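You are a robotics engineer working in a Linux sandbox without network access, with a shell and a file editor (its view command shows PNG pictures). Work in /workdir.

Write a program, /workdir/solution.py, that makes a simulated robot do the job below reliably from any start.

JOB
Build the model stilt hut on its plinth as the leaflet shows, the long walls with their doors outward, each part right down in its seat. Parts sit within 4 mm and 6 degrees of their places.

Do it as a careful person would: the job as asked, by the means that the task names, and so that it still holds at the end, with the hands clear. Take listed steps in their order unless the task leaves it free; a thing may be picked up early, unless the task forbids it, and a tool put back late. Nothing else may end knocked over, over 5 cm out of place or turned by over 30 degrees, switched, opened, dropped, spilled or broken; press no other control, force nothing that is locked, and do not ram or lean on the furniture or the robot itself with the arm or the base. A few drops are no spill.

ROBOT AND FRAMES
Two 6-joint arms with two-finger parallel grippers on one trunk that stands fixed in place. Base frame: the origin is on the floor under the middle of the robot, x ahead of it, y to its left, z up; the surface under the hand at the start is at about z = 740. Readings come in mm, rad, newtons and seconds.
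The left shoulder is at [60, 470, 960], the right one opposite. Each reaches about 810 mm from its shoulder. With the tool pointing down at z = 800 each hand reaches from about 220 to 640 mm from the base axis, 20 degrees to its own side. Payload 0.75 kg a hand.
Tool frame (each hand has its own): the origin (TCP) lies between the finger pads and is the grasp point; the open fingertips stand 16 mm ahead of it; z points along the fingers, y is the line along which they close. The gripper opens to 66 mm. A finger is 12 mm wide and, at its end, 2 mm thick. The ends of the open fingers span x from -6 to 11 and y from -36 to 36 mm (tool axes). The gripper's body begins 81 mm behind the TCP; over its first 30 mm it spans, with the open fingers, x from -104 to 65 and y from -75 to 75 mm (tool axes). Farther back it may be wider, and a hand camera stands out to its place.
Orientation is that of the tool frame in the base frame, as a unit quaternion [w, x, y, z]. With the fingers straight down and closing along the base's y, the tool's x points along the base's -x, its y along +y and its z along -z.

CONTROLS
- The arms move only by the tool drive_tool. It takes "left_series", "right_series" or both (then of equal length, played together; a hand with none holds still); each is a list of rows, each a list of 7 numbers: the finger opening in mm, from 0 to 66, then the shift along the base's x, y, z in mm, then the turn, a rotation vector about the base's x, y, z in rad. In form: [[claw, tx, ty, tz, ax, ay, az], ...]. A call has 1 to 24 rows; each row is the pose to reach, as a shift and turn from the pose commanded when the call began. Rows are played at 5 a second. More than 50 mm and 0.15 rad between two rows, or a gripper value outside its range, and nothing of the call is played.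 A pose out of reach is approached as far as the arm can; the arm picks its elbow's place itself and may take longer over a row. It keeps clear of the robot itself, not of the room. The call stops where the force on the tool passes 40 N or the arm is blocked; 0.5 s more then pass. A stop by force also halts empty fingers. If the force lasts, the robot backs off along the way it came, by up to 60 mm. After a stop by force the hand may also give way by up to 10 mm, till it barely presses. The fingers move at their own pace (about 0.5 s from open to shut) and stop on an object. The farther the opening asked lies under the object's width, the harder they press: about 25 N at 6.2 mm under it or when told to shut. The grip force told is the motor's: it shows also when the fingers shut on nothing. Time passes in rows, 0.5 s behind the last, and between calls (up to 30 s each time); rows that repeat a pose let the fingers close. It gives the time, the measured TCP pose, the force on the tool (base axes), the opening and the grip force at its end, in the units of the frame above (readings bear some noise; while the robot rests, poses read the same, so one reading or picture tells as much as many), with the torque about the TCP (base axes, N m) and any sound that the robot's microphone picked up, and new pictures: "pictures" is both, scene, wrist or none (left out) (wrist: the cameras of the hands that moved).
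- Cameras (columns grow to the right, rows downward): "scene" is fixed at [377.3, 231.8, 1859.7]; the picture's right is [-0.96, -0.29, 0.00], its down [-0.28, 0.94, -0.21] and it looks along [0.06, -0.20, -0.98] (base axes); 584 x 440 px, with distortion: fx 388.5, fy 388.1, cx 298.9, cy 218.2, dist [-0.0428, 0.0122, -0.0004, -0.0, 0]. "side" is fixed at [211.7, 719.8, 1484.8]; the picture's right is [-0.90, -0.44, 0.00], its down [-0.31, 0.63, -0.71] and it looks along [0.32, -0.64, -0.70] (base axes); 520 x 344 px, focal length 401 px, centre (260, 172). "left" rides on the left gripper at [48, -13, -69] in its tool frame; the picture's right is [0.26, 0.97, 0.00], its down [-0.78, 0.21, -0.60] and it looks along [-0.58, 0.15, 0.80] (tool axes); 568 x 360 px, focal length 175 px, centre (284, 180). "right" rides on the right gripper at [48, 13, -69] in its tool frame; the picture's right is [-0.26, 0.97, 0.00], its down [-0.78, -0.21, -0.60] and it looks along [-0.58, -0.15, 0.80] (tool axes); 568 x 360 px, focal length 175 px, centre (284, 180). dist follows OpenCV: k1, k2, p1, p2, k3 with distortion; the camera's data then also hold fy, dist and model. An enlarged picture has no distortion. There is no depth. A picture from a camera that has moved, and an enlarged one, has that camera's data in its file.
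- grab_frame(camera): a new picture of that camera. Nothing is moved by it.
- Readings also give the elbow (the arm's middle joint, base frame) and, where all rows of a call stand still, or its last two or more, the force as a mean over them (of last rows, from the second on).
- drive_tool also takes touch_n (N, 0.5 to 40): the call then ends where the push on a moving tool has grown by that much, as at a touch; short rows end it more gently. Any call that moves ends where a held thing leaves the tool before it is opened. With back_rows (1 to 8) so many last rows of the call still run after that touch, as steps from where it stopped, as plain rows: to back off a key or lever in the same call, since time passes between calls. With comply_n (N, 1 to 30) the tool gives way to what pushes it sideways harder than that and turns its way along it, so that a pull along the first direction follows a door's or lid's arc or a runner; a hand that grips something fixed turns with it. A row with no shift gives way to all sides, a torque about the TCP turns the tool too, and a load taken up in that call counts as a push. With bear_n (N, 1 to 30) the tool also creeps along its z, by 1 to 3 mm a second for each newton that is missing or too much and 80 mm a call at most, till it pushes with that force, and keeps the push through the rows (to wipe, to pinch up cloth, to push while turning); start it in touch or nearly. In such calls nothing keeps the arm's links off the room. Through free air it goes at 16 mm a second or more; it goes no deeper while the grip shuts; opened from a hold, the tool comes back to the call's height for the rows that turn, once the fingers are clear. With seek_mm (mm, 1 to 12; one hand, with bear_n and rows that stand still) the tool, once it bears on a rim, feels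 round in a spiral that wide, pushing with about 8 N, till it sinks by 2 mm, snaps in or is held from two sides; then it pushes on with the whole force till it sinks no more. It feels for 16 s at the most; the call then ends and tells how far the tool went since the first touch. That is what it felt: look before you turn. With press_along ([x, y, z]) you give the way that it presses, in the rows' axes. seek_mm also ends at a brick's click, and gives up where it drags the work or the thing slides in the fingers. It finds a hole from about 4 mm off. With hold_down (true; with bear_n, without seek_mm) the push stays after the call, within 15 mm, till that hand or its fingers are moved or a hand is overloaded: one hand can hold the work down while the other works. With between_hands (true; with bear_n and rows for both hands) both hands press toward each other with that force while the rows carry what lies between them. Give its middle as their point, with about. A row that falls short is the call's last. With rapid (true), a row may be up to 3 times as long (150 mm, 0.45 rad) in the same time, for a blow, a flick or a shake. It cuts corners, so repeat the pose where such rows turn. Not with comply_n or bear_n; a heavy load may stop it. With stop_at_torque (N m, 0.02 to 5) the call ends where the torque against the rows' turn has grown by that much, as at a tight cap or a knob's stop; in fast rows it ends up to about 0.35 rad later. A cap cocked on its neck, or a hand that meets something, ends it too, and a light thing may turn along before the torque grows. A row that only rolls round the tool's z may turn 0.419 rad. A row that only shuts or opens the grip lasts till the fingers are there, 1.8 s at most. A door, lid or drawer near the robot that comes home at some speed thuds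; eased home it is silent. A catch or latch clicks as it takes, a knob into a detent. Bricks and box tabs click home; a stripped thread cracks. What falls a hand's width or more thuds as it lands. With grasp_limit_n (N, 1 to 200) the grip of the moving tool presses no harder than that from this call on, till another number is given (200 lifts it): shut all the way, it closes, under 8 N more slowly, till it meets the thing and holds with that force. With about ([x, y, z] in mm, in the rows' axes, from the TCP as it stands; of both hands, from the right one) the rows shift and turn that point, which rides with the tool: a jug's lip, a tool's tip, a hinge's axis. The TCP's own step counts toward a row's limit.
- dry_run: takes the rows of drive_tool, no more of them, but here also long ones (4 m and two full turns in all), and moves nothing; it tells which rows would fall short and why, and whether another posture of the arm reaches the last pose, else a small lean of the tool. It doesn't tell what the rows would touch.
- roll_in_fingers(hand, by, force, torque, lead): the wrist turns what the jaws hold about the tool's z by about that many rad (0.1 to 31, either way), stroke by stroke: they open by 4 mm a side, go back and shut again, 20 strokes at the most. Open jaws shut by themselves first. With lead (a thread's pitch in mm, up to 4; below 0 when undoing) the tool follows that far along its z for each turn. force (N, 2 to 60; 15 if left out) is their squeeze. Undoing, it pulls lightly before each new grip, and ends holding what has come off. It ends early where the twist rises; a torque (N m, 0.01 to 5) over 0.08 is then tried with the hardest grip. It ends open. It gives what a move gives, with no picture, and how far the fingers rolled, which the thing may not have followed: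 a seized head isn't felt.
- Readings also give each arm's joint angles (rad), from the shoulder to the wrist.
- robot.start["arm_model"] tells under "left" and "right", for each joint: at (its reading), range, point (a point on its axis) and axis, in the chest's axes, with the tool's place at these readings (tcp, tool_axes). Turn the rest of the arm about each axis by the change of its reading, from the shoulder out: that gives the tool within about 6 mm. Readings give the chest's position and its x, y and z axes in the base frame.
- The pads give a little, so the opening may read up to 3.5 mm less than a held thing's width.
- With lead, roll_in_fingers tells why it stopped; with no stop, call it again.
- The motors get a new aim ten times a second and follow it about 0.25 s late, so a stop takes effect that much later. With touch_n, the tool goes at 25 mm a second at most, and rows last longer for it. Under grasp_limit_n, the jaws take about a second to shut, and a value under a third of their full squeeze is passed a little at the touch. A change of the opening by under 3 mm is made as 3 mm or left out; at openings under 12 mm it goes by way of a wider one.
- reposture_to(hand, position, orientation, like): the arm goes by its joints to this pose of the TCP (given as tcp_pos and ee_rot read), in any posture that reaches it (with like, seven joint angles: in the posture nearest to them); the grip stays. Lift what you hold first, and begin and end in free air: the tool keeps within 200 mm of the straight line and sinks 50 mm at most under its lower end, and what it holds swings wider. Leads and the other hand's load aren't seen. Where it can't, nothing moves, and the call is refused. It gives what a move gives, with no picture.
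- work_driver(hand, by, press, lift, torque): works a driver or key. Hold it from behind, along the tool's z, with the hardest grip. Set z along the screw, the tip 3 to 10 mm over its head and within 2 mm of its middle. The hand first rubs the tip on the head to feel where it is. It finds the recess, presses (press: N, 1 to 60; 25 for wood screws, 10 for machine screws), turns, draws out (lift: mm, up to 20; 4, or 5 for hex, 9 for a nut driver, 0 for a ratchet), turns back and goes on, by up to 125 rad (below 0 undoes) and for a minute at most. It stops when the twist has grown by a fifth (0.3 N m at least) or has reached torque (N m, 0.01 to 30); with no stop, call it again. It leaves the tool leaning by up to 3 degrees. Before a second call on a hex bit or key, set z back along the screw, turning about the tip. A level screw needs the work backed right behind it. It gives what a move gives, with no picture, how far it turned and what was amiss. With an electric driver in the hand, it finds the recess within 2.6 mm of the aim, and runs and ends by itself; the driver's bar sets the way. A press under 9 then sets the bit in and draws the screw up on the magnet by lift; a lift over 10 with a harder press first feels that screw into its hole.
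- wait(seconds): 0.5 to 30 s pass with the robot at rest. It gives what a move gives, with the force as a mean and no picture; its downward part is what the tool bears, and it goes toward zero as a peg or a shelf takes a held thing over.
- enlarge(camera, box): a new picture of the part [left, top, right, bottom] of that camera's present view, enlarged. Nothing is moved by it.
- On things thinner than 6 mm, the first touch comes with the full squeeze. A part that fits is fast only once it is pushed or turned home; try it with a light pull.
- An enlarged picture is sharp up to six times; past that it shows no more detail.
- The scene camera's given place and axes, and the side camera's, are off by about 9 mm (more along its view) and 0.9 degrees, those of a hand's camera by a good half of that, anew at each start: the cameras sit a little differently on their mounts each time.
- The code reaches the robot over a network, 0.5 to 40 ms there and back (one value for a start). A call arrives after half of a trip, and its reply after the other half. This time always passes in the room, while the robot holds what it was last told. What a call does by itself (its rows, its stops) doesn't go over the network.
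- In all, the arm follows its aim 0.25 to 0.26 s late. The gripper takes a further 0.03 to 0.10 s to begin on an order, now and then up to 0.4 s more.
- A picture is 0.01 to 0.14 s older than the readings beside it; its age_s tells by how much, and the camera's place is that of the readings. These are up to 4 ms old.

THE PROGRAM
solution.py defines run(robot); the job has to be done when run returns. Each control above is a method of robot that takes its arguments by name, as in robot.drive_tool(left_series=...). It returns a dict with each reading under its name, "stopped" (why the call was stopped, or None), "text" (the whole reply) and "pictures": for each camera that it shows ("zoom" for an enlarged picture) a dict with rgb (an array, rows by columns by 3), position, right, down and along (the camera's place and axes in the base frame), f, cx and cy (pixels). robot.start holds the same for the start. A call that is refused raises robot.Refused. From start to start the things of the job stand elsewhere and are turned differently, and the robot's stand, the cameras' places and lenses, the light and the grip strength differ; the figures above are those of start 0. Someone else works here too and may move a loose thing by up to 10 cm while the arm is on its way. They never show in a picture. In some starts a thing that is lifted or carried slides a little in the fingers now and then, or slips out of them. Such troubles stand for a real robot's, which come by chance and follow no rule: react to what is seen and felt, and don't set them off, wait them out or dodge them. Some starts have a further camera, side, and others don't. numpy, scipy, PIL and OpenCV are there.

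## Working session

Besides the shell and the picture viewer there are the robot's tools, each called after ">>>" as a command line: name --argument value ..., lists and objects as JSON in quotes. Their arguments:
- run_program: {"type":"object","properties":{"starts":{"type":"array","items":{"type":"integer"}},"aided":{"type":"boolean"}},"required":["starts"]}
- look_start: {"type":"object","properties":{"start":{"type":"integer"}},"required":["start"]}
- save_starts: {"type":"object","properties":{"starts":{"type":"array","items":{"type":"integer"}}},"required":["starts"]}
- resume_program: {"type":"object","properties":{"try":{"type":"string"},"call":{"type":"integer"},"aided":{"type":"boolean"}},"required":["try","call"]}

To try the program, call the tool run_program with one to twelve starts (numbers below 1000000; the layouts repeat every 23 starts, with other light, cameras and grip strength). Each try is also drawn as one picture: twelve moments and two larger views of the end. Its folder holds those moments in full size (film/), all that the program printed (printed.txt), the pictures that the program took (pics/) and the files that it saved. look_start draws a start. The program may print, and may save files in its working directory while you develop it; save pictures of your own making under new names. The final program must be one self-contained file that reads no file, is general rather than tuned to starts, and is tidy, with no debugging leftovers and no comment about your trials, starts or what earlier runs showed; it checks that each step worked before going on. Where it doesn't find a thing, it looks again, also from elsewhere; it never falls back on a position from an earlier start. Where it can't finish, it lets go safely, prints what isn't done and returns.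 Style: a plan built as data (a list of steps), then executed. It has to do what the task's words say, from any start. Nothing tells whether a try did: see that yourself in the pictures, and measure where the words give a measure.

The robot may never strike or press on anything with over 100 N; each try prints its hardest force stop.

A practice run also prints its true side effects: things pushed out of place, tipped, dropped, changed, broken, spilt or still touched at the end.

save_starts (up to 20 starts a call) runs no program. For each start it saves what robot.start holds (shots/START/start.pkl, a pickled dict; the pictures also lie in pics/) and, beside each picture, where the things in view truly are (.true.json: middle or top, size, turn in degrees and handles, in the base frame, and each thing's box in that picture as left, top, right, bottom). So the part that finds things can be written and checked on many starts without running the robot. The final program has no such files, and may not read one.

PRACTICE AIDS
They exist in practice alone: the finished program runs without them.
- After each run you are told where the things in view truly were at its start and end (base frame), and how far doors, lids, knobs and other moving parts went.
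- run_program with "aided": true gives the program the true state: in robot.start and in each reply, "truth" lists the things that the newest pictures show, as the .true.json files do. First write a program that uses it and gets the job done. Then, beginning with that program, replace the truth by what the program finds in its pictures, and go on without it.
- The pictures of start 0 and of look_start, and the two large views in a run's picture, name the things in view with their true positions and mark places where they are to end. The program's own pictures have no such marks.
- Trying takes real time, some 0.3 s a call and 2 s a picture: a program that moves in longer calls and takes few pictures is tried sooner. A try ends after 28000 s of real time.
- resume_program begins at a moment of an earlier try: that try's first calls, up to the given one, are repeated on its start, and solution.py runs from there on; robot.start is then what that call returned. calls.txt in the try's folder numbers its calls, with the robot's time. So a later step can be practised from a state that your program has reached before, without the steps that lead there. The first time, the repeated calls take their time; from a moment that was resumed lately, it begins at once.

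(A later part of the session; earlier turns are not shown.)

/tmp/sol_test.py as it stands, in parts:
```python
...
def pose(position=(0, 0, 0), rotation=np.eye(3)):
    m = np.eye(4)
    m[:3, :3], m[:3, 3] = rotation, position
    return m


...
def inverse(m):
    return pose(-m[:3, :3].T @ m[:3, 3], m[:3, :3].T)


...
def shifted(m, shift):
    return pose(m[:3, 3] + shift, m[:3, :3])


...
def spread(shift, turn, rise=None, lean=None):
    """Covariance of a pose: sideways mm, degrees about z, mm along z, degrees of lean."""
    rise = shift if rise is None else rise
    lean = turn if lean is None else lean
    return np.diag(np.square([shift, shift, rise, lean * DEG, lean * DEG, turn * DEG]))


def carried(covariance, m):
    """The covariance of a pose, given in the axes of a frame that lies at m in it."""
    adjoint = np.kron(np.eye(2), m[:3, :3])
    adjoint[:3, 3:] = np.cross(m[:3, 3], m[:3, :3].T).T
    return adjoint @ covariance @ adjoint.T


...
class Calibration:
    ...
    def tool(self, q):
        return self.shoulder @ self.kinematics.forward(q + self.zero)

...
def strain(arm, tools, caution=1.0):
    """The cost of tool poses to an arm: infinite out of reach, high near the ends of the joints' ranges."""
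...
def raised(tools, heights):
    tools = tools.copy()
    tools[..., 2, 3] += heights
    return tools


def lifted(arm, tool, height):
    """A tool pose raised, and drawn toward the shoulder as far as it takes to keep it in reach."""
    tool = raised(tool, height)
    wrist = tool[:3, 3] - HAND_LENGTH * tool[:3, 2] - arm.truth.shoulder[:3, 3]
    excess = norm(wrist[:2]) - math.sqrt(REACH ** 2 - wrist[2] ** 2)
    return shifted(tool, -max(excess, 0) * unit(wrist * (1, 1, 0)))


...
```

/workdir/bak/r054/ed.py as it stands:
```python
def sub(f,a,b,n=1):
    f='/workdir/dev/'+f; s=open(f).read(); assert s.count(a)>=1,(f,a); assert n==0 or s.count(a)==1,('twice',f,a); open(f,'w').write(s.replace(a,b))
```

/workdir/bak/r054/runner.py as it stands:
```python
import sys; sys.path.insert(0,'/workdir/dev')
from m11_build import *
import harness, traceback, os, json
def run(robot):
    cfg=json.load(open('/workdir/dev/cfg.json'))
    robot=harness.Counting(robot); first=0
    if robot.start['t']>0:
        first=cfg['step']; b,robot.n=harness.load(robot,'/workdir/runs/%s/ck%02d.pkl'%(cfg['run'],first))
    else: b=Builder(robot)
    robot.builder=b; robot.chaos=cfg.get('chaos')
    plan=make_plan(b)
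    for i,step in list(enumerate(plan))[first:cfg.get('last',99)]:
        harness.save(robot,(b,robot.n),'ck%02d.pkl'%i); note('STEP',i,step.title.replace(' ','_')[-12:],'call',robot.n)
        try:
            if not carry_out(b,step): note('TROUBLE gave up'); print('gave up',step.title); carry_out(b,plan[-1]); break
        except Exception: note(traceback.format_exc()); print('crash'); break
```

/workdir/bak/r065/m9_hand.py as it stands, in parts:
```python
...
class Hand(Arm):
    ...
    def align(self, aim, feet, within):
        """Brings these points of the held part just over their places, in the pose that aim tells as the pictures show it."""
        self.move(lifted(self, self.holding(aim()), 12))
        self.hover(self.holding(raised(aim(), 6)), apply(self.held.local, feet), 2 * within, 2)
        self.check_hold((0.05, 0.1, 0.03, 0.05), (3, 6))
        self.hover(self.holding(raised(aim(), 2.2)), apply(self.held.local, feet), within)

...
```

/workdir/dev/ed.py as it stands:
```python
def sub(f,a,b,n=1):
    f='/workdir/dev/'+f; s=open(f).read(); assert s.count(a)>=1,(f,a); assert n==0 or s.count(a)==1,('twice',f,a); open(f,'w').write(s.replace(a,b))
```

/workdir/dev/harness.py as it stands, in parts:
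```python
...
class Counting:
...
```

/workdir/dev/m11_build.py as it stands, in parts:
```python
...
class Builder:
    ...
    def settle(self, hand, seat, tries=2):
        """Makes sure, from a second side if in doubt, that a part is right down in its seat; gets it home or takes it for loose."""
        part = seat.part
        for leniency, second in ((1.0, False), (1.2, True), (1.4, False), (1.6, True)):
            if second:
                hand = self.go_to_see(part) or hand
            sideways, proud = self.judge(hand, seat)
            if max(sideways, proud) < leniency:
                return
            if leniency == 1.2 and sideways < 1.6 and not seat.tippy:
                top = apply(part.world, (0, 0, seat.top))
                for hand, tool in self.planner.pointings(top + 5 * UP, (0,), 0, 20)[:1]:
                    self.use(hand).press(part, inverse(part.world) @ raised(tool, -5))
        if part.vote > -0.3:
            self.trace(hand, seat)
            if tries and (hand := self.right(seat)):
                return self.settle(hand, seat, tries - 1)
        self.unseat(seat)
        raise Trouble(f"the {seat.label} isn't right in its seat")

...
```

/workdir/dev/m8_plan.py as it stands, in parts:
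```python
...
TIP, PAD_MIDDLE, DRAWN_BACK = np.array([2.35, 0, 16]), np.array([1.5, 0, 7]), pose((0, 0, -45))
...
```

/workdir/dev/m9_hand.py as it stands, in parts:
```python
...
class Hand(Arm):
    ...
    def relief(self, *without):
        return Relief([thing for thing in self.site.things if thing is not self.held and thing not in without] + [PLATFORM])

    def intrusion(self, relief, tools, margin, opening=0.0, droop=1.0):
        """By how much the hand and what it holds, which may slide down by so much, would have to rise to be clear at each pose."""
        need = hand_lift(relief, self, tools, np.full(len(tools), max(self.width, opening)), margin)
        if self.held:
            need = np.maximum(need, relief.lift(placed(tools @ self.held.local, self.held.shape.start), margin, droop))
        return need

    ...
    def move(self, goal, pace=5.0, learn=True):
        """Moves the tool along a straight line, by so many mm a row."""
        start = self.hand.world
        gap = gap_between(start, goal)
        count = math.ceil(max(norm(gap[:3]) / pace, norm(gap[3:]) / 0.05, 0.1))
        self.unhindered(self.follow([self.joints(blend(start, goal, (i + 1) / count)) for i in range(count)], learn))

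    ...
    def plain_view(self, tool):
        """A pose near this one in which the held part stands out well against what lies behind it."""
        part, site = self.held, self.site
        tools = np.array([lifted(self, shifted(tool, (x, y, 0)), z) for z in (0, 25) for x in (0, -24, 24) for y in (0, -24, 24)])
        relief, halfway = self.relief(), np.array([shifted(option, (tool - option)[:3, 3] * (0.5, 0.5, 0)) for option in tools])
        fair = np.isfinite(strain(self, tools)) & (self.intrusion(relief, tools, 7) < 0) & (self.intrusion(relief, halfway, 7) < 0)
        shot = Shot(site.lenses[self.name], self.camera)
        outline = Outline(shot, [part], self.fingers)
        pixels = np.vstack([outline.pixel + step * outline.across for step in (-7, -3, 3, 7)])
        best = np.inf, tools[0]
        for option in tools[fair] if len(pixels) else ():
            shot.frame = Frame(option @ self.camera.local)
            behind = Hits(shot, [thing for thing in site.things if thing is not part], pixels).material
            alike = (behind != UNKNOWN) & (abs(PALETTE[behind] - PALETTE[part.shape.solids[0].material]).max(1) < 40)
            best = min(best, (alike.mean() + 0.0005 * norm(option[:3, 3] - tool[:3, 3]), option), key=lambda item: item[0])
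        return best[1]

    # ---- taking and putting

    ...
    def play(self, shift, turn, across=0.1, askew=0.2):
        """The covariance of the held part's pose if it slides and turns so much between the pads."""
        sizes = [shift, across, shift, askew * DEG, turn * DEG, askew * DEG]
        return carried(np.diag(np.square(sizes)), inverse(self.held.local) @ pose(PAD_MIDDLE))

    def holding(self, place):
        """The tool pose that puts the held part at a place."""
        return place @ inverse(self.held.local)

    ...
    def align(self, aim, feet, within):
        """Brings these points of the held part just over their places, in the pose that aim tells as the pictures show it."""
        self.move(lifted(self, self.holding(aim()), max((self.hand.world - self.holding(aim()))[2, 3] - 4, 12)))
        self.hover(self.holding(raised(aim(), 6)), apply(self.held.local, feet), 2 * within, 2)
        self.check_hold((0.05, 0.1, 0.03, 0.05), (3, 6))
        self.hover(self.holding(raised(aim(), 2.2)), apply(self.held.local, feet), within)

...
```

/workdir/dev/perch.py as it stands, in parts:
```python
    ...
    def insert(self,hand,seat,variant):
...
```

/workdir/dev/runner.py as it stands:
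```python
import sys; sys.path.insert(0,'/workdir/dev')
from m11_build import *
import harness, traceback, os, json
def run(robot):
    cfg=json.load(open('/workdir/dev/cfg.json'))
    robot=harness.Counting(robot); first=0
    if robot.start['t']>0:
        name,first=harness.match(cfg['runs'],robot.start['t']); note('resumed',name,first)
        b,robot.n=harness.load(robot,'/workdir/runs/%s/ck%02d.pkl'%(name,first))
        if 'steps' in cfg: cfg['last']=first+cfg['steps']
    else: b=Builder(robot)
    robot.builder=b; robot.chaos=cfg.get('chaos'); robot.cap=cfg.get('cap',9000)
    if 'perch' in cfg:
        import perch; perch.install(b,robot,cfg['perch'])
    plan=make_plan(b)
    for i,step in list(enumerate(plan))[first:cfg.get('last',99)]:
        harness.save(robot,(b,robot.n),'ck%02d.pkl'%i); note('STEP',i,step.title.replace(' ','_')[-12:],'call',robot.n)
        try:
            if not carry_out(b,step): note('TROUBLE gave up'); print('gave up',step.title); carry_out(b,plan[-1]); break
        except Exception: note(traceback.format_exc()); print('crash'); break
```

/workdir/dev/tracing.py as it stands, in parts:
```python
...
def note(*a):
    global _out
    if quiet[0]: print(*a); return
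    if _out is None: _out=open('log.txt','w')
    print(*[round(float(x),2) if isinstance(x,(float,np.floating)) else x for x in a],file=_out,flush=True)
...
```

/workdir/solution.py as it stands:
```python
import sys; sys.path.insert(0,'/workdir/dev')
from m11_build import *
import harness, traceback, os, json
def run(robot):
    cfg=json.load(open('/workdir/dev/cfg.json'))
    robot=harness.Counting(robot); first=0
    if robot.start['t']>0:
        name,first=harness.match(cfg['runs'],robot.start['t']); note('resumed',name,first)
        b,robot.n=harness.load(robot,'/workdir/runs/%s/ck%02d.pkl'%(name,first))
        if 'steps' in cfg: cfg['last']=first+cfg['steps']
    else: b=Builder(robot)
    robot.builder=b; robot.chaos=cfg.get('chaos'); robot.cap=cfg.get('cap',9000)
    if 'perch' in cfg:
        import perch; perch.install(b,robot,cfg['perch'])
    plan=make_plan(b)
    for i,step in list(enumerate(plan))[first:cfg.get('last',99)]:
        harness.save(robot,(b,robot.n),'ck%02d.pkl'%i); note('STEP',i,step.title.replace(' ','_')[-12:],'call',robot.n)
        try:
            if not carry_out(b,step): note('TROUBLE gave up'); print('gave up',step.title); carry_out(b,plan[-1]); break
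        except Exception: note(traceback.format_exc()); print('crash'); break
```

```bash
cd /workdir; python3 - <<'E'
import sys; sys.path.insert(0,'dev')
from ed import sub
sub('m9_hand.py','''        relief, halfway = self.relief(), np.array([shifted(option, (tool - option)[:3, 3] * (0.5, 0.5, 0)) for option in tools])
        fair = np.isfinite(strain(self, tools)) & (self.intrusion(relief, tools, 7) < 0) & (self.intrusion(relief, halfway, 7) < 0)
''','''        relief, fair = self.relief(), np.isfinite(strain(self, tools))
        for share, margin in ((0, 7), (0.25, 6), (0.5, 4), (0.75, 2)):
            fair &= self.intrusion(relief, tools + share * (raised(tool, -4) - tools), margin) < 0
''')
sub('m9_hand.py','''        self.move(lifted(self, self.holding(aim()), max((self.hand.world - self.holding(aim()))[2, 3] - 4, 12)))
''','''        self.move(lifted(self, self.holding(aim()), 12))
''')
sub('m9_hand.py','''        """A pose near this one in which the held part stands out well against what lies behind it."""''','''        """A pose with a free way to this one in which the held part stands out well against what lies behind it."""''')
sub('m9_hand.py','''        return best[1]

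    # ---- taking''','''        note("  view", best[1][:3, 3] - tool[:3, 3], fair.sum())  # dev
        return best[1]

    # ---- taking''')
E
for s in 192 185; do echo == $s; awk '/^STEP 24/{f=1} f' runs/075_start$s/log.txt | grep "^==\|TROUBLE\|seated\|peck\|rests\|gripped\|look flag\|in hand\|STEP\|trace\|pressed" | cut -c1-150 | grep -v "inspect [lrb]\|inspect stairs" | head -70; done
```

```text
== 192
STEP 24 rt_19_(flag) call 1090
== flagpole left cost 1.45 tilt 32.0 at [-5.94  0.   50.97]   t 1150.8
  look flag [ 0.91 99.28] vote 0.0 all [  0.97 218.52] bias [ 0.26 -0.37  0.01  0.06  0.06  0.09] sd [0.87 0.87 0.05 0.05 0.05 0.71]
  look flag [  0.92 106.52] vote 0.03 all [  0.99 218.88] bias [ 0.35 -0.25 -0.    0.1   0.04  0.1 ] sd [0.87 0.87 0.05 0.05 0.05 0.63]
  gripped 12.5 13.8 [-0.4   0.8   1.54  0.    0.02  0.  ]
  look flag [  0.58 150.8 ] vote 0.22 all [  0.85 535.72] bias [ 0.13  0.11  0.85  0.02 -0.24  0.1 ] sd [0.26 0.34 0.13 0.18 0.14 0.29]
  in hand [ 0.72  0.25 -1.36 -0.08  0.15 -0.26]
  look flag [  0.6  152.48] vote 0.23 all [  0.87 481.2 ] bias [ 0.12 -0.12  0.69 -0.15 -0.36 -0.04] sd [0.19 0.27 0.1  0.15 0.1  0.22]
  in hand [ 0.7   0.35 -1.39 -0.02  0.17 -0.26]
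  peck [0. 0.] [ 0.28  1.52 14.34] 14.26
  look flag [  0.41 210.92] vote 0.16 all [  0.86 404.44] bias [-0.08 -0.04  0.77 -0.58 -0.37 -0.48] sd [0.32 0.26 0.19 0.16 0.17 0.19]
  in hand [ 0.7   0.35 -1.39 -0.02  0.17 -0.26]
TROUBLE the flag doesn't sit in the fingers as it should
  look flag [  0.48 232.2 ] vote 0.54 all [  0.8  725.32] bias [ 0.08 -0.05  0.86 -0.22 -0.1   0.01] sd [0.46 0.26 0.17 0.15 0.24 0.19]
  in hand [ 0.43  0.23 -1.42 -0.2   3.53 -0.24]
== examine flag [489.15  11.07 740.  ]
  look flag [  0.82 188.48] vote 0.54 all [  0.75 623.48] bias [ 0.31 -0.34  0.64 -0.16  0.11  0.04] sd [0.87 0.8  0.05 0.05 0.05 0.55]
== flagpole left cost 1.69 tilt 32.0 at [-2.54  0.   40.66]   t 1230.0
  look flag [  0.76 204.16] vote 0.33 all [  0.78 776.48] bias [ 0.68  0.2   0.17 -0.1   0.    0.06] sd [0.76 0.71 0.05 0.05 0.05 0.38]
  look flag [  0.78 221.04] vote 0.47 all [  0.81 711.88] bias [ 0.64  0.01  0.19 -0.07 -0.19  0.06] sd [0.73 0.71 0.05 0.05 0.05 0.37]
  gripped 12.5 13.8 [-0.4   0.05  0.51  0.   -0.01  0.  ]
  look flag [  0.8  126.24] vote 0.83 all [  0.83 579.2 ] bias [ 0.64 -0.1   0.88 -0.11 -0.2   0.12] sd [0.58 0.15 0.54 0.33 1.1  0.63]
  in hand [-0.16 -0.15  0.15 -0.12 -0.02 -0.  ]
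  look flag [  0.77 127.52] vote 0.78 all [  0.8 525.4] bias [ 0.5   0.06  0.93 -0.12 -0.31  0.09] sd [0.52 0.12 0.49 0.29 1.04 0.63]
  in hand [-0.14 -0.19  0.18 -0.18 -0.19 -0.01]
  peck [0. 0.] [ 3.01  1.46 17.51] 17.5
  peck [0. 0.] [ 1.36  1.83 17.06] 17.04
  peck [ 0.   -0.33] [-0.26  0.03 14.73] 14.74
  look flag [ 0.6  70.08] vote 0.51 all [  0.74 349.  ] bias [ 0.46 -0.18  0.03 -0.02 -0.03  0.15] sd [0.64 0.17 0.55 0.33 1.13 0.66]
  in hand [-0.07 -0.18  0.09 -0.14 -0.26 -0.  ]
  rests -0.44 seen [[-0.8, 0.0, 0.2]] least 0.0 lift 0.0
  look flag [  0.5  282.56] vote 0.42 all [   0.79 1162.44] bias [ 0.5   0.17  0.45  0.07 -0.09  0.04] sd [0.57 0.24 0.73 0.21 0.55 0.37]
  seated 0.5 [-0.42  0.41 -0.07 -0.02  0.3  -0.61]
STEP 25 _plinth_back call 1231
STEP 26 pect_the_hut call 1231
  seated 0.91 [ 0.24 -0.3  -0.11  0.09 -0.08  0.01]
  seated 0.85 [-0.18  0.14  0.23  0.32 -0.21  0.39]
  seated 0.52 [-1.08 -0.57  1.44 -0.2   0.12 -0.48]
  seated 0.82 [ 0.18 -0.34  0.19 -0.01  0.57  0.73]
  seated 0.89 [-0.43 -0.38 -0.78 -0.12  0.16 -0.27]
  seated 0.86 [ 0.11  0.91 -0.54 -0.19 -0.64 -0.46]
== inspect flagpole
  look flag [  0.8  256.36] vote 0.8 all [   0.86 1042.2 ] bias [ 0.54  0.33 -0.07  0.05 -0.2  -0.08] sd [0.38 1.01 1.03 0.7  0.27 0.67]
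  seated 0.8 [ 0.05 -1.56  1.55  0.16  0.33 22.26]
  look flag [  0.74 205.16] vote 0.7 all [   0.79 1144.6 ] bias [ 0.27  0.55  1.25  0.14 -0.17  0.02] sd [1.3  0.8  1.37 0.51 0.76 0.71]
  seated 0.74 [-0.36 -0.04  0.44  0.29  0.23 21.64]
  look flag [  0.73 207.  ] vote 0.74 all [   0.79 1150.  ] bias [ 0.35  0.59  1.23  0.16 -0.23  0.03] sd [1.33 0.81 1.41 0.52 0.77 0.69]
  seated 0.73 [-0.7  -0.33  0.72  0.31  0.21 21.78]
  look flag [  0.88 200.6 ] vote 0.75 all [  0.81 881.36] bias [ 0.24 -0.18  0.39 -0.01 -0.39  0.1 ] sd [0.4  1.09 1.41 0.79 0.31 0.72]
  seated 0.88 [ 0.42 -0.74 -0.13 -0.59  0.36 22.15]
TROUBLE the flagpole isn't right in its seat
== examine flag [470.63 -38.11 745.85]
  look flag [  0.81 241.56] vote 0.56 all [   0.79 1145.32] bias [ 0.13 -0.04  1.03  0.   -0.22 -0.12] sd [0.76 0.71 0.05 0.05 0.05 0.44]
== flagpole left cost 1.68 tilt 32.0 at [-2.54  0.   53.46]   t 1373.3
  look flag [  0.76 266.8 ] vote 0.65 all [   0.8  1299.44] bias [ 0.44 -0.14  0.82  0.13 -0.09 -0.12] sd [0.74 0.72 0.05 0.05 0.05 0.35]
  look flag [  0.76 272.76] vote 0.68 all [   0.8  1092.52] bias [ 0.55 -0.02  0.86  0.14 -0.19 -0.1 ] sd [0.76 0.71 0.05 0.05 0.05 0.36]
  gripped 12.5 13.8 [ 0.34  0.49 -0.63  0.01  0.01 -0.  ]
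  look flag [  0.86 131.04] vote 0.85 all [  0.83 699.64] bias [ 0.44 -0.22  0.75 -0.06 -0.18 -0.03] sd [0.55 0.15 0.59 0.27 0.88 0.63]
  in hand [ 0.5   0.3   0.24  0.55 -0.24 -0.01]
  look flag [  0.86 133.32] vote 0.77 all [  0.78 603.52] bias [ 0.2  -0.29  0.7  -0.13  0.02  0.01] sd [0.49 0.12 0.54 0.23 0.82 0.63]
  in hand [ 0.4   0.25  0.37  0.54 -0.2  -0.02]
  peck [0. 0.] [ 0.49  1.08 13.84] 13.86
  look flag [ 0.76 82.72] vote 0.58 all [  0.74 447.08] bias [-0.12 -0.34  0.29 -0.06 -0.16 -0.01] sd [0.66 0.18 0.58 0.27 0.93 0.66]
  in hand [ 0.7   0.11  0.24  0.4  -0.43 -0.03]
  rests 0.42 seen [[1.5, 0.7, 0.8]] least 0.0 lift 0.0
  look flag [  0.8  356.56] vote 0.62 all [   0.79 1149.08] bias [ 0.43  0.06  0.66  0.06 -0.14 -0.03] sd [0.99 0.23 0.66 0.18 0.5  0.28]
  seated 0.8 [-1.02  0.19 -0.05 -0.03  0.06 10.75]
  look flag [  0.78 238.56] vote 0.76 all [   0.83 1306.16] bias [-0.   -0.42  0.66 -0.08  0.08 -0.1 ] sd [0.66 0.92 0.99 0.62 0.43 0.68]
  seated 0.78 [-0.15 -0.92  0.4  -0.25  0.24 10.81]
  look flag [  0.79 238.56] vote 0.78 all [   0.83 1308.44] bias [-0.   -0.41  0.71 -0.1   0.05 -0.11] sd [0.66 0.92 0.99 0.62 0.43 0.69]
== 185
STEP 24 rt_19_(flag) call 1086
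== RELAY flag left cost 6.84 tilt 23.0 at [ 1.11  0.64 53.6 ]   t 1116.8
  look flag [  0.81 119.08] vote 0.3 all [0. 0.] bias [ 0.27  0.28  0.1  -0.13 -0.03  0.13] sd [1.03 0.99 0.05 0.05 0.05 0.78]
  look flag [  0.81 127.52] vote 0.25 all [0. 0.] bias [ 0.21  0.2   0.19 -0.16 -0.09  0.18] sd [1.02 0.99 0.05 0.05 0.05 0.77]
  gripped 12.6 13.8 [ 1.08  0.18  2.14  0.    0.01 -0.  ]
  look flag [ 0.9  69.28] vote 0.0 all [  0.82 638.8 ] bias [-0.29  0.04  0.47  0.14 -0.15 -0.06] sd [0.43 0.37 0.51 0.56 0.66 0.63]
  in hand [ 0.08  0.36 -0.03  0.36 -0.12  0.  ]
  look flag [ 0.9  69.64] vote 0.0 all [  0.84 625.16] bias [-0.12 -0.07  0.13  0.35 -0.14 -0.15] sd [0.36 0.3  0.45 0.5  0.56 0.63]
  in hand [ 0.06  0.38 -0.04  0.42 -0.11  0.01]
  rests 1.16
  look flag [  0.81 104.68] vote 0.0 all [   0.83 1047.  ] bias [ 0.33 -0.14  0.88  0.03 -0.12 -0.03] sd [0.74 0.7  0.05 0.05 0.05 0.91]
== flagpole right cost 1.1 tilt 23.0 at [-4.97  0.   60.76]   t 1158.0
  look flag [ 0.88 59.92] vote 0.05 all [   0.86 1389.04] bias [ 0.04 -0.23  1.    0.01 -0.03 -0.04] sd [0.72 0.69 0.05 0.05 0.05 0.79]
  look flag [ 0.87 59.48] vote -0.02 all [   0.87 1339.4 ] bias [ 0.05 -0.35  0.6   0.1   0.    0.01] sd [0.71 0.69 0.05 0.05 0.05 0.72]
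  gripped 12.6 13.8 [-2.25  0.78  1.5  -0.01 -0.01 -0.  ]
  look flag [  0.63 129.4 ] vote -0.07 all [  0.89 995.08] bias [ 0.35 -0.26  0.79 -0.    0.19  0.09] sd [0.29 0.33 0.5  0.19 0.21 0.58]
  in hand [ 0.49  0.19 -0.41  0.49 -0.07 -0.09]
  look flag [  0.66 130.4 ] vote -0.1 all [  0.9  825.96] bias [ 0.39 -0.33  0.62  0.04  0.2   0.04] sd [0.2  0.25 0.42 0.14 0.16 0.54]
  in hand [ 0.49  0.15 -0.43  0.46 -0.05 -0.13]
  peck [0. 0.] [ 0.   -0.31 14.96] 14.98
  look flag [  0.63 121.68] vote -0.12 all [  0.86 518.84] bias [ 0.58 -0.41  0.22  0.25  0.16  0.17] sd [0.32 0.27 0.44 0.16 0.21 0.52]
  in hand [-0.13  0.12 -0.62  0.47  0.76 -0.2 ]
  rests 0.49 seen [[0.3, -0.5, 0.7]] least 0.0 lift 0.0
  look flag [  0.33 127.32] vote 0.18 all [   0.87 1037.76] bias [ 0.22 -0.2   0.71  0.11  0.16  0.13] sd [0.54 0.55 0.98 0.37 0.38 0.68]
  seated 0.33 [0. 0. 0. 0. 0. 0.]
  look flag [  0.91 179.2 ] vote 0.37 all [  0.78 861.4 ] bias [ 0.49 -0.22  1.11 -0.09 -0.44  0.11] sd [1.8  0.66 1.82 0.42 0.99 0.58]
  seated 0.91 [ -0.84   0.38  -0.34  -0.1    0.14 -14.16]
  look flag [  0.91 178.2 ] vote 0.38 all [  0.79 874.2 ] bias [ 0.83 -0.23  1.14 -0.12 -0.65  0.05] sd [1.79 0.66 1.82 0.42 0.99 0.58]
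  seated 0.91 [ -1.04   0.39  -0.34   0.04  -0.04 -14.21]
  look flag [  0.88 143.52] vote 0.35 all [  0.78 778.8 ] bias [ 0.3   0.35  0.37 -0.35 -0.51 -0.05] sd [1.64 1.19 2.05 0.72 0.94 0.8 ]
  seated 0.88 [  1.11  -0.38  -1.66   0.02  -0.43 -14.55]
TROUBLE the flagpole isn't right in its seat
== examine flag [ 517.6  -175.39  744.24]
  look flag [  0.91 171.4 ] vote 0.38 all [  0.78 920.36] bias [ 1.31 -0.21  0.39 -0.09 -0.29 -0.  ] sd [0.77 0.71 0.05 0.05 0.05 0.51]
== flagpole right cost 1.21 tilt 23.0 at [-4.97  0.   60.76]   t 1237.0
  look flag [  0.9 119.8] vote 0.28 all [   0.88 1129.12] bias [-0.1   0.21  0.05  0.07  0.2  -0.04] sd [0.73 0.72 0.05 0.05 0.05 0.7 ]
  look flag [  0.9  123.76] vote 0.28 all [   0.88 1112.28] bias [-0.25  0.41  0.12  0.08  0.25 -0.05] sd [0.73 0.72 0.05 0.05 0.05 0.61]
  gripped 12.6 13.8 [-0.13  0.53 -0.06  0.02  0.01 -0.  ]
  look flag [  0.82 125.64] vote 0.68 all [   0.89 1020.52] bias [-0.05 -0.12  0.03  0.04  0.1  -0.09] sd [0.3  0.38 0.49 0.23 0.22 0.47]
  in hand [ 0.38 -1.18  1.15 -1.2  -0.64 -0.03]
  look flag [  0.84 124.32] vote 0.53 all [  0.9  886.52] bias [-0.06 -0.02  0.11  0.03  0.08 -0.09] sd [0.23 0.31 0.41 0.18 0.17 0.39]
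  in hand [ 0.45 -1.35  1.46 -1.21 -0.63 -0.05]
  peck [0. 0.] [ 1.22 -1.79 16.43] 16.42
  peck [0.   0.33] [ 0.09 -0.57 14.48] 14.44
  look flag [  0.83 122.96] vote 0.49 all [  0.88 534.56] bias [ 0.06 -0.05 -0.08  0.17  0.09  0.05] sd [0.33 0.3  0.42 0.18 0.22 0.37]
  in hand [ 0.48 -1.15  1.57 -0.83 -0.62 -0.21]
  rests -0.34 seen [[0.8, -0.5, 0.1]] least 0.0 lift 0.0
  look flag [  0.91 119.72] vote 0.3 all [   0.88 1043.16] bias [-0.09  0.06  0.19  0.01  0.04 -0.07] sd [0.52 0.56 0.93 0.36 0.34 0.49]
  seated 0.91 [-0.17  0.15 -0.27 -0.31 -0.13 -0.51]
STEP 25 _plinth_back call 1256
STEP 26 pect_the_hut call 1256
  seated 0.87 [-0.1  -0.26 -0.28  0.39  0.34 -0.43]
  seated 0.87 [ 0.01  0.14  0.55 -0.12 -0.25 -0.66]
  seated 0.63 [ 1.57 -0.73 -0.28 -0.42 -1.78  0.67]
  seated 0.71 [ 0.16  0.08  0.62 -0.37  0.02  0.1 ]
  seated 0.86 [-0.51 -0.75  0.03 -0.56 -0.46 -0.32]
  seated 0.83 [-0.09  0.69 -0.54 -0.39  0.2  -0.07]
== inspect flagpole
  look flag [  0.92 154.28] vote 0.22 all [  0.69 548.48] bias [-0.9  -0.63  0.02 -0.13  0.26  0.13] sd [0.64 0.43 0.9  0.3  0.46 0.44]
  seated 0.92 [ 0.18  0.46 -0.04 -0.23  0.49 -0.75]
== suspect front long wall
  seated 0.95 [ 0.18 -0.13 -0.27  0.26 -0.09  0.49]
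STEP 27 _hands_clear call 1287
```

```bash
cd /workdir; awk '/^STEP 26/{f=1} f' runs/075_start192/log.txt | grep "^==\|TROUBLE\|seated\|peck\|rests\|gripped\|look flag\|in hand\|STEP\|trace\|pressed\|#" | cut -c1-110 | tail -48 | grep -v "inspect [lrb]\|inspect stairs"; grep -n "def flag_solids" -A8 dev/m3_kit.py; grep -n "flag" dev/m8_plan.py dev/m3_kit.py dev/m10_choose.py | cut -c1-220
```

```text
== examine flag [471.62 -37.47 746.11]
  #190 look t1861
  look flag [  0.77 215.12] vote 0.79 all [   0.81 1217.52] bias [ 0.25  0.19  0.22  0.13 -0.01 -0.04] sd [0.7
== flagpole left cost 1.84 tilt 32.0 at [-5.94  0.   59.97]   t 1453.2
  #191 look t1865
  look flag [  0.93 117.96] vote 0.27 all [   0.86 1188.56] bias [ 0.3   0.51  0.13 -0.    0.04  0.1 ] sd [0.6
  #192 look t1868
  look flag [  0.92 122.72] vote 0.3 all [   0.87 1213.84] bias [ 0.23  0.57  0.28 -0.01 -0.09  0.07] sd [0.68
  gripped 12.5 13.8 [-2.22 -0.4   1.71 -0.01  0.01 -0.  ]
  #193 look t1883
  look flag [  0.74 154.2 ] vote 0.69 all [  0.88 632.16] bias [ 0.64  0.29 -0.56 -0.03 -0.17 -0.02] sd [0.3  
  in hand [-1.23  0.42 -2.01  0.28  1.36  0.64]
  #194 look t1886
  look flag [  0.73 157.88] vote 0.72 all [  0.87 536.96] bias [ 0.47  0.29 -0.22 -0.03 -0.28 -0.03] sd [0.23 
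  in hand [-1.27  0.64 -2.2   0.45  1.42  0.66]
  peck [0. 0.] [ 0.18  0.64 14.54] 14.56
  #195 look t1908
  look flag [  0.69 151.92] vote 0.76 all [  0.88 329.52] bias [ 0.3   0.25 -0.19 -0.32 -0.26 -0.31] sd [0.27 
  in hand [-1.55  1.05 -2.11  0.92  1.73  0.73]
  rests -1.09 seen [[-0.7, 0.5, -1.1]] least 0.0 lift 0.0
  #196 look t1923
  look flag [  0.89 127.08] vote 0.33 all [  0.88 973.2 ] bias [ 0.02  0.08  0.39 -0.2  -0.06 -0.03] sd [0.53 
  seated 0.89 [ 0.06 -0.01 -0.37 -0.27  0.02 -0.3 ]
  #197 look t1929
  seated 0.92 [-0.11 -0.2   0.34 -0.09  0.26 -0.05]
  #198 look t1936
  seated 0.78 [-0.31  0.16 -0.03  0.28 -0.28  0.52]
  #199 look t1942
  seated 0.75 [-0.46  0.47  0.45  0.12 -0.26  0.03]
  #200 look t1947
  seated 0.6 [ 6.94 -1.02 -3.41 -4.86 -3.45  2.24]
  #201 look t1952
  seated 0.6 [ 1.52 -0.72 -0.38 -0.46  1.46 -0.23]
  #202 look t1957
  seated 0.85 [-0.29  0.23 -0.02  1.82  0.22  0.51]
  #203 look t1962
  seated 0.82 [-0.3   0.95 -0.15 -0.01  0.37  0.34]
== inspect flagpole
  #204 look t1968
  look flag [  0.81 217.8 ] vote 0.78 all [   0.85 1298.96] bias [-0.15  0.05 -0.05 -0.12  0.02  0.01] sd [0.3
  seated 0.81 [-0.   -0.25  0.23  0.1   0.17 -0.22]
STEP 27 _hands_clear call 1455
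85:def flag_solids():
86-    pennant = Solid([[(-3, s, 93.4), (-3, s, 109), (-29.9, s, 101.2)] for s in BOTH], "green", berth=2.5)
87-    return [turned(0, 0, [(0, 11.2), (2.3, 13.8), (60.6, 13.8), (68.9, 6.6)], "white"), turned(0, 0, [(68.9, 6.6), (111.9, 6.6)], "white"), pennant]
88-
89-
90-def rack_solids():
91-    return [box(-110.25, 110.25, -22.05, 22.05, 0, 17.7, "rack")] + [hole(46 * i, 0, 17.7, 15.7) for i in range(-2, 3)]
92-
93-
dev/m8_plan.py:109:    flag=[grip(1, 5.6, 6.9, (22, 60), i * 15 * DEG) for i in range(12)],
dev/m8_plan.py:159:    """Whether the fingers pass under the pennant of a flagpole at a place, and are free to rise once they are drawn back."""
dev/m8_plan.py:160:    pennant = SHAPES["flag"].solids[-1]
dev/m8_plan.py:162:    return (apart > 6) & clear_of_itself("flag", place, tools @ DRAWN_BACK, openings)
dev/m3_kit.py:85:def flag_solids():
dev/m3_kit.py:106:    flag=flag_solids, leaflet=leaflet_solids, table=table_solids).items()}
dev/m3_kit.py:108:KIT = dict(deck=2, roof=2, beam=2, wall=2, stairs=1, boat=1, railing=2, end=2, flag=1, stilt=4)
dev/m3_kit.py:112:    stilt=SIDES[:1], flag=[(math.cos(a * DEG), math.sin(a * DEG), 0) for a in (-101, -54, 0, 54, 101)], beam=SIDES + ENDS,
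dev/m3_kit.py:167:    flag = [Seat("flagpole", "flag", *FLAG_SOCKET, foot, SOCKET_DEPTH)]
dev/m3_kit.py:168:    return [list(stilts.values()), list(beams.values()), list(decks.values()), list(walls.values()), ends, railings, roofs, yard, flag]
dev/m10_choose.py:26:    return Grasps.of(kind, [first, second], 0.5).suited(first, 0.5).suited(second, 0.2, kind == "flag" and second is STANDING)
```

```bash
cd /workdir; python3 - <<'E'
import sys; sys.path.insert(0,'dev')
from ed import sub
sub('m9_hand.py','''        return carried(np.diag(np.square(sizes)), inverse(self.held.local) @ pose(PAD_MIDDLE))
''','''        spin = spread(0.0, turn * (self.held.name == "flag"), 0.0, 0.0)
        return carried(np.diag(np.square(sizes)), inverse(self.held.local) @ pose(PAD_MIDDLE)) + spin
''')
sub('m11_build.py','''            if max(sideways, proud) < leniency:
''','''            if max(sideways, proud) < leniency and (part.support > 0.6 or leniency > 1):
''')
E
awk '/^STEP 16/{f=1} /^STEP 18/{f=0} f' runs/075_start184/log.txt | grep "^==\|TROUBLE\|seated\|peck\|rests\|gripped\|STEP\|trace\|pressed\|each \[(\|lower" | cut -c1-150 | head -90
```

```text
STEP 16 art_11_(end) call 599
== left end wall right cost 4.98 tilt 57.0 at [-7.8   0.   50.94]   t 650.8
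  lower 3.28 [-0.58  0.32  1.69] [ 0.21 -0.16  0.2 ] [-2.9 -3.7  5.9] None
  lower -0.0 [-0.88  0.23 -1.17] [ 0.36 -0.21  0.16] [-3.2 -3.   5.9] None
  gripped 40.3 41.3 [-0.5   0.36  0.8  -0.    0.01  0.  ]
  each [('wall', True, 0.57, 110)]
  lower 8.83 [-0.36  1.18 11.22] [-0.28 -0.07  0.35] [3.2 3.6 2.7] None
  lower 5.83 [-0.51  0.83  8.07] [-0.26  0.24  0.11] [3.7 2.4 2.2] None
  lower 2.83 [0.1  1.18 8.23] [-0.11  0.09  0.03] [2.4 1.5 2.8] None
  peck [0. 0.] [ 1.09  0.13 51.03] 51.05
  lower 7.5 [-0.07  0.36 10.09] [ 0.06 -0.41 -0.41] [12.9  9.6 -0.1] None
  lower 4.5 [0.16 0.4  8.16] [ 0.2  -0.52 -0.41] [12.   9.   0.5] None
  lower 1.5 [0.58 0.41 6.56] [ 0.29 -0.48 -0.67] [-1.6 -0.8  0.3] None
  peck [ 0. -1.] [ 0.41 -1.45 49.37] 49.31
  lower 4.83 [ 0.05 -0.14  8.05] [ 0.52 -0.29 -0.36] [18.4 13.2 -0.7] None
  lower 1.83 [-0.05 -0.02  8.13] [ 1.49 -0.51 -0.99] [14.9 11.   2.8] None
  peck [0.   1.33] [-0.12  1.43 50.93] 50.69
  lower 7.11 [ 0.47 -0.    6.13] [-0.12 -0.08 -0.32] [-10.   -8.9   0.6] None
  lower 3.15 [-0.11  0.41  3.43] [-0.1   0.08 -0.2 ] [-6.1 -4.9  2.2] None
  lower 0.15 [-0.14  0.04 -0.02] [-0.3   0.24 -0.2 ] [-8.2 -6.8  1.2] None
  peck [ 0.   -0.33] [-0.06 -0.15 42.78] 42.83
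  lower 19.63 [-0.02 -0.31 19.88] [-0.5   0.06 -0.01] [-7.9 -6.   1.6] None
  lower 16.63 [ 0.44  0.08 14.1 ] [-0.44  0.07 -0.06] [5.7 3.8 2.9] None
  lower 11.17 [ 1.23  0.28 14.4 ] [-0.41  0.1  -0.26] [-16.2 -11.9   1.4] None
  lower 8.17 [ 1.88  0.88 14.42] [-0.3  -0.07 -0.06] [-10.1  -9.2   1.8] None
  lower 5.17 [-0.91 -0.33  1.64] [-1.24  0.83  0.49] [-17.  -12.9   2. ] None
  lower -0.0 [ 1.13 -0.08  1.22] [-1.16  0.37  0.4 ] [-6.5 -5.5  1.9] None
  lower -1.5 [ 1.1  -0.13  1.27] [-1.17  0.37  0.39] [-7.6 -5.6  0.1] None
  lower -3.0 [1.39 0.51 1.33] [-1.1   0.24  0.54] [-16.8 -11.8   2. ] None
  lower -4.5 [1.81 1.54 2.35] [-0.9   0.43  0.48] [-15.9 -12.9   0.7] None
  each [('wall', True, 0.47, 130)]
  rests 22.67 seen [[0.1, -0.8, 22.2], [0.3, -0.8, 22.1]] least 16.7 lift 20.2
  each [('wall', True, 0.29, 182)]
  seated 0.98 [ 1.41 -1.09 11.24  2.22 -1.91 -3.57]
  each [('wall', True, 0.44, 275)]
  seated 0.93 [ 1.94 -2.01 10.43  0.85 -1.68 -3.5 ]
  each [('wall', True, 0.32, 228)]
  lower 10.95 [ 0.54 -0.18 12.2 ] [0.31 0.78 0.18] [ 1.7 -0.7  3.2] None
  lower 7.95 [ 0.65 -0.62  9.94] [ 0.28  0.83 -0.27] [-6.2  3.5  2.8] None
  lower 4.95 [ 0.8  -0.86  9.85] [ 0.15  0.78 -0.26] [-0.1 -0.8  6.6] None
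  lower 1.95 [ 2.37 -1.66  8.22] [-0.51 -0.2  -0.2 ] [ 7.4 -6.6 10.4] None
  pressed 11.01 8.14
  each [('wall', True, 0.33, 268)]
  seated 0.93 [ 1.28 -0.58  9.97  3.77 -1.45 -2.6 ]
  each [('wall', True, 0.36, 297)]
  seated 0.98 [ 1.52 -1.81  7.68  2.13 -0.87 -2.49]
TROUBLE the left end wall isn't right in its seat
== examine end [547.65  71.96 841.06]
  each [('wall', True, 0.47, 341)]
== suspect back long wall
  seated 0.73 [ 0.47  0.65  1.5   7.63 -0.66  0.42]
  seated 0.73 [ 0.1  -0.27  1.21  6.58 -0.29 -0.39]
  lower -0.14 [-0.04 -0.18  2.73] [ 0.09 -0.16  0.38] [-2.1  2.9  4.5] None
  lower -1.64 [ 0.77 -0.36  2.17] [-0.03 -0.25  0.47] [-10.5   7.1   6.7] None
  lower -3.14 [ 1.34 -0.68  2.11] [-0.08 -0.49  0.32] [-9.6  6.7  5.7] None
  lower -4.64 [ 2.34 -1.09  2.03] [-0.05 -0.58  0.15] [-11.7   7.6   5.3] None
  pressed -0.08 1.96
  each [('wall', True, 0.4, 144)]
  seated 0.82 [-0.64 -0.28  0.33  5.54  0.35 -0.32]
  each [('wall', True, 0.42, 88)]
  seated 0.7 [ 0.44  0.65  1.57  6.91 -0.64  0.58]
  each [('deck', True, 0.36, 170), ('wall', True, 0.34, 107)]
  trace [1. 0. 0.] -45 0.26 [  0.     0.     6.   -44.77  -0.    -0.  ]
  each [('wall', True, 0.44, 65)]
  trace [1. 0. 0.] 45 0.52 [ 1.63  4.79  1.62 35.08  0.74 -1.95]
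  each [('wall', True, 0.37, 101)]
  trace [1. 0. 0.] -22 0.49 [ 1.11 -0.98  0.17 -8.94 -2.22  1.78]
  each [('wall', True, 0.4, 75)]
  trace [1. 0. 0.] 22 0.51 [ 0.13  0.72 -0.85 15.7   2.35 -5.  ]
  each [('wall', True, 0.29, 125)]
  trace [0. 1. 0.] -45 0.21 [  0.     0.     6.     0.   -44.77   0.  ]
  each [('wall', True, 0.51, 60)]
  trace [0. 1. 0.] 45 0.26 [ 0.    0.    6.    0.   44.77  0.  ]
  each [('wall', True, 0.31, 116)]
  trace [0. 1. 0.] -22 0.75 [ 1.02  1.39  1.86  7.58 -0.59  0.48]
  each [('wall', True, 0.52, 66)]
  trace [0. 1. 0.] 22 0.3 [ 0.    0.    6.    0.   21.89  0.  ]
TROUBLE the back long wall isn't right in its seat
== examine wall [566.76  25.66 835.32]
  each [('wall', True, 0.2, 138)]
== suspect front long wall
  each [('stilt', True, 0.64, 30)]
  seated 0.86 [ 0.04 -0.18  1.26  5.1   0.19 -0.03]
  seated 0.81 [ 0.21  0.18  0.4   5.04 -0.    0.08]
  lower -0.26 [1.36 0.36 2.61] [-0.1   0.36 -0.23] [-3.5  4.3  5.1] None
  lower -1.76 [1.3  0.33 2.47] [-0.2   0.5  -0.15] [-3.4  5.1  7.1] None
  lower -3.26 [ 3.38 -0.79  2.82] [-0.88  0.07 -0.18] [ 7.  -5.6  8.5] None
  pressed 1.06 2.82
  each [('stilt', True, 0.62, 25)]
  seated 0.92 [ 0.05  0.36  0.71  1.82 -0.09  0.57]
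```

```bash
cd /workdir; grep "^STEP 21" runs/075_start197/log.txt runs/065_start170/log.txt; echo '{"runs":["075_start197","065_start170"],"steps":1,"cap":500}' > dev/cfg.json
```

```text
runs/075_start197/log.txt:STEP 21 rt_16_(roof) call 867
runs/065_start170/log.txt:STEP 21 rt_16_(roof) call 947
```

>>> resume_program --try "075_start197" --call 867

```text
start 197: the program ran to its end; ended at 918 s after 0 calls; force stops 0; side effects: none; picture: runs/076_start197/film.png
truly, at the start (base frame, mm): hut plinth middle [548.0, -25.0, 755.0], turned -91.0 degrees; dark stilt middle [385.0, 241.0, 782.0], turned -88.0 degrees; dark stilt middle [387.0, 195.0, 782.0], turned -88.0 degrees; dark stilt middle [389.0, 150.0, 782.0], turned -88.0 degrees; dark stilt middle [390.0, 104.0, 782.0], turned -88.0 degrees; dark beam middle [466.0, 344.0, 754.0], turned -7.0 degrees; deck board middle [529.0, 201.0, 747.0], turned -19.0 degrees; long wall middle [327.0, -198.0, 768.0], turned -127.0 degrees; white end wall middle [400.0, -69.0, 764.0], turned -111.0 degrees; roof half middle [600.0, -227.0, 762.0], turned -98.0 degrees; white railing middle [376.0, -437.0, 756.0], turned -95.0 degrees; dark beam middle [319.0, -11.0, 754.0], turned -173.0 degrees; deck board middle [596.0, 433.0, 747.0], turned -167.0 degrees; long wall middle [410.0, -230.0, 768.0], turned -81.0 degrees; white end wall middle [507.0, -317.0, 764.0], turned -144.0 degrees; roof half middle [632.0, -340.0, 762.0], turned 87.0 degrees
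truly, at the end (base frame, mm): hut plinth middle [507.0, -37.0, 755.0], turned -84.0 degrees; dark stilt middle [572.0, 17.0, 784.0], turned -10.0 degrees; dark stilt middle [488.0, 8.0, 784.0], turned 171.0 degrees; dark stilt middle [496.0, -75.0, 784.0], turned -160.0 degrees; dark stilt middle [580.0, -67.0, 784.0], turned -115.0 degrees; dark beam middle [530.0, 13.0, 826.0], turned 96.0 degrees; deck board middle [506.0, -32.0, 833.0], turned -84.0 degrees; long wall middle [508.0, -32.0, 862.0], turned -84.0 degrees; white end wall middle [529.0, 13.0, 858.0], turned 96.0 degrees; roof half middle [537.0, -57.0, 906.0], turned -84.0 degrees; white railing middle [543.0, -108.0, 850.0], turned 96.0 degrees; dark beam middle [539.0, -71.0, 826.0], turned 95.0 degrees; deck board middle [563.0, -27.0, 833.0], turned 96.0 degrees; long wall middle [561.0, -26.0, 862.0], turned 96.0 degrees; white end wall middle [539.0, -71.0, 858.0], turned -84.0 degrees; roof half middle [632.0, -340.0, 762.0], turned 87.0 degrees
crash
```

>>> resume_program --try "065_start170" --call 947

```text
start 170: the program ran to its end; ended at 1003 s after 0 calls; force stops 0; side effects: none; picture: runs/077_start170/film.png
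truly, at the start (base frame, mm): hut plinth middle [577.0, -20.0, 755.0], turned -90.0 degrees; dark stilt middle [399.0, 255.0, 782.0], turned -97.0 degrees; dark stilt middle [393.0, 209.0, 782.0], turned -97.0 degrees; dark stilt middle [387.0, 164.0, 782.0], turned -97.0 degrees; dark stilt middle [381.0, 118.0, 782.0], turned -97.0 degrees; dark beam middle [402.0, -38.0, 754.0], turned -152.0 degrees; deck board middle [698.0, 241.0, 747.0], turned -168.0 degrees; long wall middle [404.0, -246.0, 768.0], turned -74.0 degrees; white end wall middle [673.0, -226.0, 764.0], turned -42.0 degrees; roof half middle [558.0, -403.0, 762.0], turned -144.0 degrees; white railing middle [455.0, -320.0, 756.0], turned -3.0 degrees; dark beam middle [523.0, 293.0, 754.0], turned 155.0 degrees; deck board middle [671.0, 400.0, 747.0], turned -35.0 degrees; long wall middle [507.0, -238.0, 768.0], turned -109.0 degrees; white end wall middle [575.0, -269.0, 764.0], turned -144.0 degrees; roof half middle [673.0, -363.0, 762.0], turned -5.0 degrees
truly, at the end (base frame, mm): hut plinth middle [539.0, -23.0, 755.0], turned -85.0 degrees; dark stilt middle [520.0, 23.0, 784.0], turned 170.0 degrees; dark stilt middle [527.0, -61.0, 784.0], turned 170.0 degrees; dark stilt middle [604.0, 30.0, 784.0], turned -162.0 degrees; dark stilt middle [611.0, -54.0, 784.0], turned -130.0 degrees; dark beam middle [569.0, -58.0, 826.0], turned 95.0 degrees; deck board middle [538.0, -18.0, 833.0], turned 95.0 degrees; long wall middle [592.0, -14.0, 862.0], turned 95.0 degrees; white end wall middle [562.0, 26.0, 858.0], turned -85.0 degrees; roof half middle [568.0, -45.0, 906.0], turned -84.0 degrees; white railing middle [559.0, 63.0, 850.0], turned -85.0 degrees; dark beam middle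 [562.0, 26.0, 826.0], turned -85.0 degrees; deck board middle [594.0, -13.0, 833.0], turned -85.0 degrees; long wall middle [539.0, -19.0, 862.0], turned -85.0 degrees; white end wall middle [568.0, -58.0, 858.0], turned -85.0 degrees; roof half middle [673.0, -363.0, 762.0], turned -5.0 degrees
crash
```

```bash
cd /workdir; for r in runs/076* runs/077*; do echo $r; grep "^==\|TROUBLE\|seated\|view\|hover\|peck\|rests" $r/log.txt | cut -c1-120 | head -30; done
```

```text
runs/076_start197
== left roof half right cost 4.37 tilt 51.0 at [-4.96  0.   50.88]   t 917.7
    if not carry_out(b,step): note('TROUBLE gave up'); print('gave up',step.title); carry_out(b,plan[-1]); break
runs/077_start170
== RELAY roof right cost 8.99 tilt 23.0 at [ 1.28  0.   52.7 ]   t 1002.8
    if not carry_out(b,step): note('TROUBLE gave up'); print('gave up',step.title); carry_out(b,plan[-1]); break
```

```bash
cd /workdir; tail -3 runs/076_start197/log.txt | cut -c1-200; python3 - <<'E'
import sys; sys.path.insert(0,'dev')
from ed import sub
sub('runner.py','''    robot=harness.Counting(robot); first=0
''','''    import tracing,time; tracing.T0=time.time()
    robot=harness.Counting(robot); first=0
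''')
E
cp dev/runner.py solution.py
```

```text
                                                          ^^^^^^^^^^^^^^^^^^^^^^^^^^^^^^^^^^
RuntimeError: dev time cap
```

>>> resume_program --try "075_start197" --call 867

```text
start 197: the program ran to its end; ended at 964 s after 45 calls; force stops 0; side effects: none; picture: runs/078_start197/film.png
truly, at the start (base frame, mm): hut plinth middle [548.0, -25.0, 755.0], turned -91.0 degrees; dark stilt middle [385.0, 241.0, 782.0], turned -88.0 degrees; dark stilt middle [387.0, 195.0, 782.0], turned -88.0 degrees; dark stilt middle [389.0, 150.0, 782.0], turned -88.0 degrees; dark stilt middle [390.0, 104.0, 782.0], turned -88.0 degrees; dark beam middle [466.0, 344.0, 754.0], turned -7.0 degrees; deck board middle [529.0, 201.0, 747.0], turned -19.0 degrees; long wall middle [327.0, -198.0, 768.0], turned -127.0 degrees; white end wall middle [400.0, -69.0, 764.0], turned -111.0 degrees; roof half middle [600.0, -227.0, 762.0], turned -98.0 degrees; white railing middle [376.0, -437.0, 756.0], turned -95.0 degrees; dark beam middle [319.0, -11.0, 754.0], turned -173.0 degrees; deck board middle [596.0, 433.0, 747.0], turned -167.0 degrees; long wall middle [410.0, -230.0, 768.0], turned -81.0 degrees; white end wall middle [507.0, -317.0, 764.0], turned -144.0 degrees; roof half middle [632.0, -340.0, 762.0], turned 87.0 degrees
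truly, at the end (base frame, mm): hut plinth middle [507.0, -37.0, 755.0], turned -84.0 degrees; dark stilt middle [488.0, 8.0, 784.0], turned 171.0 degrees; deck board middle [506.0, -32.0, 833.0], turned -84.0 degrees; long wall middle [508.0, -32.0, 862.0], turned -84.0 degrees; white end wall middle [530.0, 13.0, 858.0], turned 96.0 degrees; roof half middle [537.0, -57.0, 906.0], turned -84.0 degrees; white railing middle [542.0, -108.0, 850.0], turned 96.0 degrees; deck board middle [563.0, -26.0, 833.0], turned 96.0 degrees; long wall middle [561.0, -26.0, 862.0], turned 95.0 degrees; roof half middle [532.0, 0.0, 906.0], turned 97.0 degrees; white railing middle [526.0, 50.0, 850.0], turned -84.0 degrees; white flag pole middle [329.0, 247.0, 796.0], turned 61.0 degrees; wooden stair middle [669.0, 236.0, 774.0], turned 79.0 degrees; blue boat middle [414.0, -354.0, 752.0], turned 166.0 degrees; leaflet middle [774.0, -20.0, 873.0], turned -90.0 degrees; stilt rack middle [386.0, 195.0, 749.0], turned -88.0 degrees
```

>>> resume_program --try "065_start170" --call 947

```text
start 170: the program ran to its end; ended at 1104 s after 89 calls; force stops 0; side effects: none; picture: runs/079_start170/film.png
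truly, at the start (base frame, mm): hut plinth middle [577.0, -20.0, 755.0], turned -90.0 degrees; dark stilt middle [399.0, 255.0, 782.0], turned -97.0 degrees; dark stilt middle [393.0, 209.0, 782.0], turned -97.0 degrees; dark stilt middle [387.0, 164.0, 782.0], turned -97.0 degrees; dark stilt middle [381.0, 118.0, 782.0], turned -97.0 degrees; dark beam middle [402.0, -38.0, 754.0], turned -152.0 degrees; deck board middle [698.0, 241.0, 747.0], turned -168.0 degrees; long wall middle [404.0, -246.0, 768.0], turned -74.0 degrees; white end wall middle [673.0, -226.0, 764.0], turned -42.0 degrees; roof half middle [558.0, -403.0, 762.0], turned -144.0 degrees; white railing middle [455.0, -320.0, 756.0], turned -3.0 degrees; dark beam middle [523.0, 293.0, 754.0], turned 155.0 degrees; deck board middle [671.0, 400.0, 747.0], turned -35.0 degrees; long wall middle [507.0, -238.0, 768.0], turned -109.0 degrees; white end wall middle [575.0, -269.0, 764.0], turned -144.0 degrees; roof half middle [673.0, -363.0, 762.0], turned -5.0 degrees
truly, at the end (base frame, mm): hut plinth middle [539.0, -23.0, 755.0], turned -85.0 degrees; dark stilt middle [520.0, 23.0, 784.0], turned 169.0 degrees; dark stilt middle [527.0, -61.0, 784.0], turned 170.0 degrees; deck board middle [538.0, -18.0, 833.0], turned 95.0 degrees; long wall middle [593.0, -14.0, 862.0], turned 94.0 degrees; white end wall middle [562.0, 26.0, 858.0], turned -85.0 degrees; roof half middle [568.0, -45.0, 906.0], turned -85.0 degrees; white railing middle [559.0, 63.0, 850.0], turned -85.0 degrees; deck board middle [594.0, -13.0, 833.0], turned -85.0 degrees; long wall middle [539.0, -19.0, 862.0], turned -86.0 degrees; white end wall middle [569.0, -58.0, 858.0], turned -85.0 degrees; roof half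 middle [564.0, 12.0, 906.0], turned -85.0 degrees; white railing middle [572.0, -95.0, 850.0], turned -85.0 degrees; white flag pole middle [434.0, 416.0, 796.0], turned -128.0 degrees; wooden stair middle [493.0, 163.0, 774.0], turned -11.0 degrees; blue boat middle [490.0, -476.0, 752.0], turned 39.0 degrees
```

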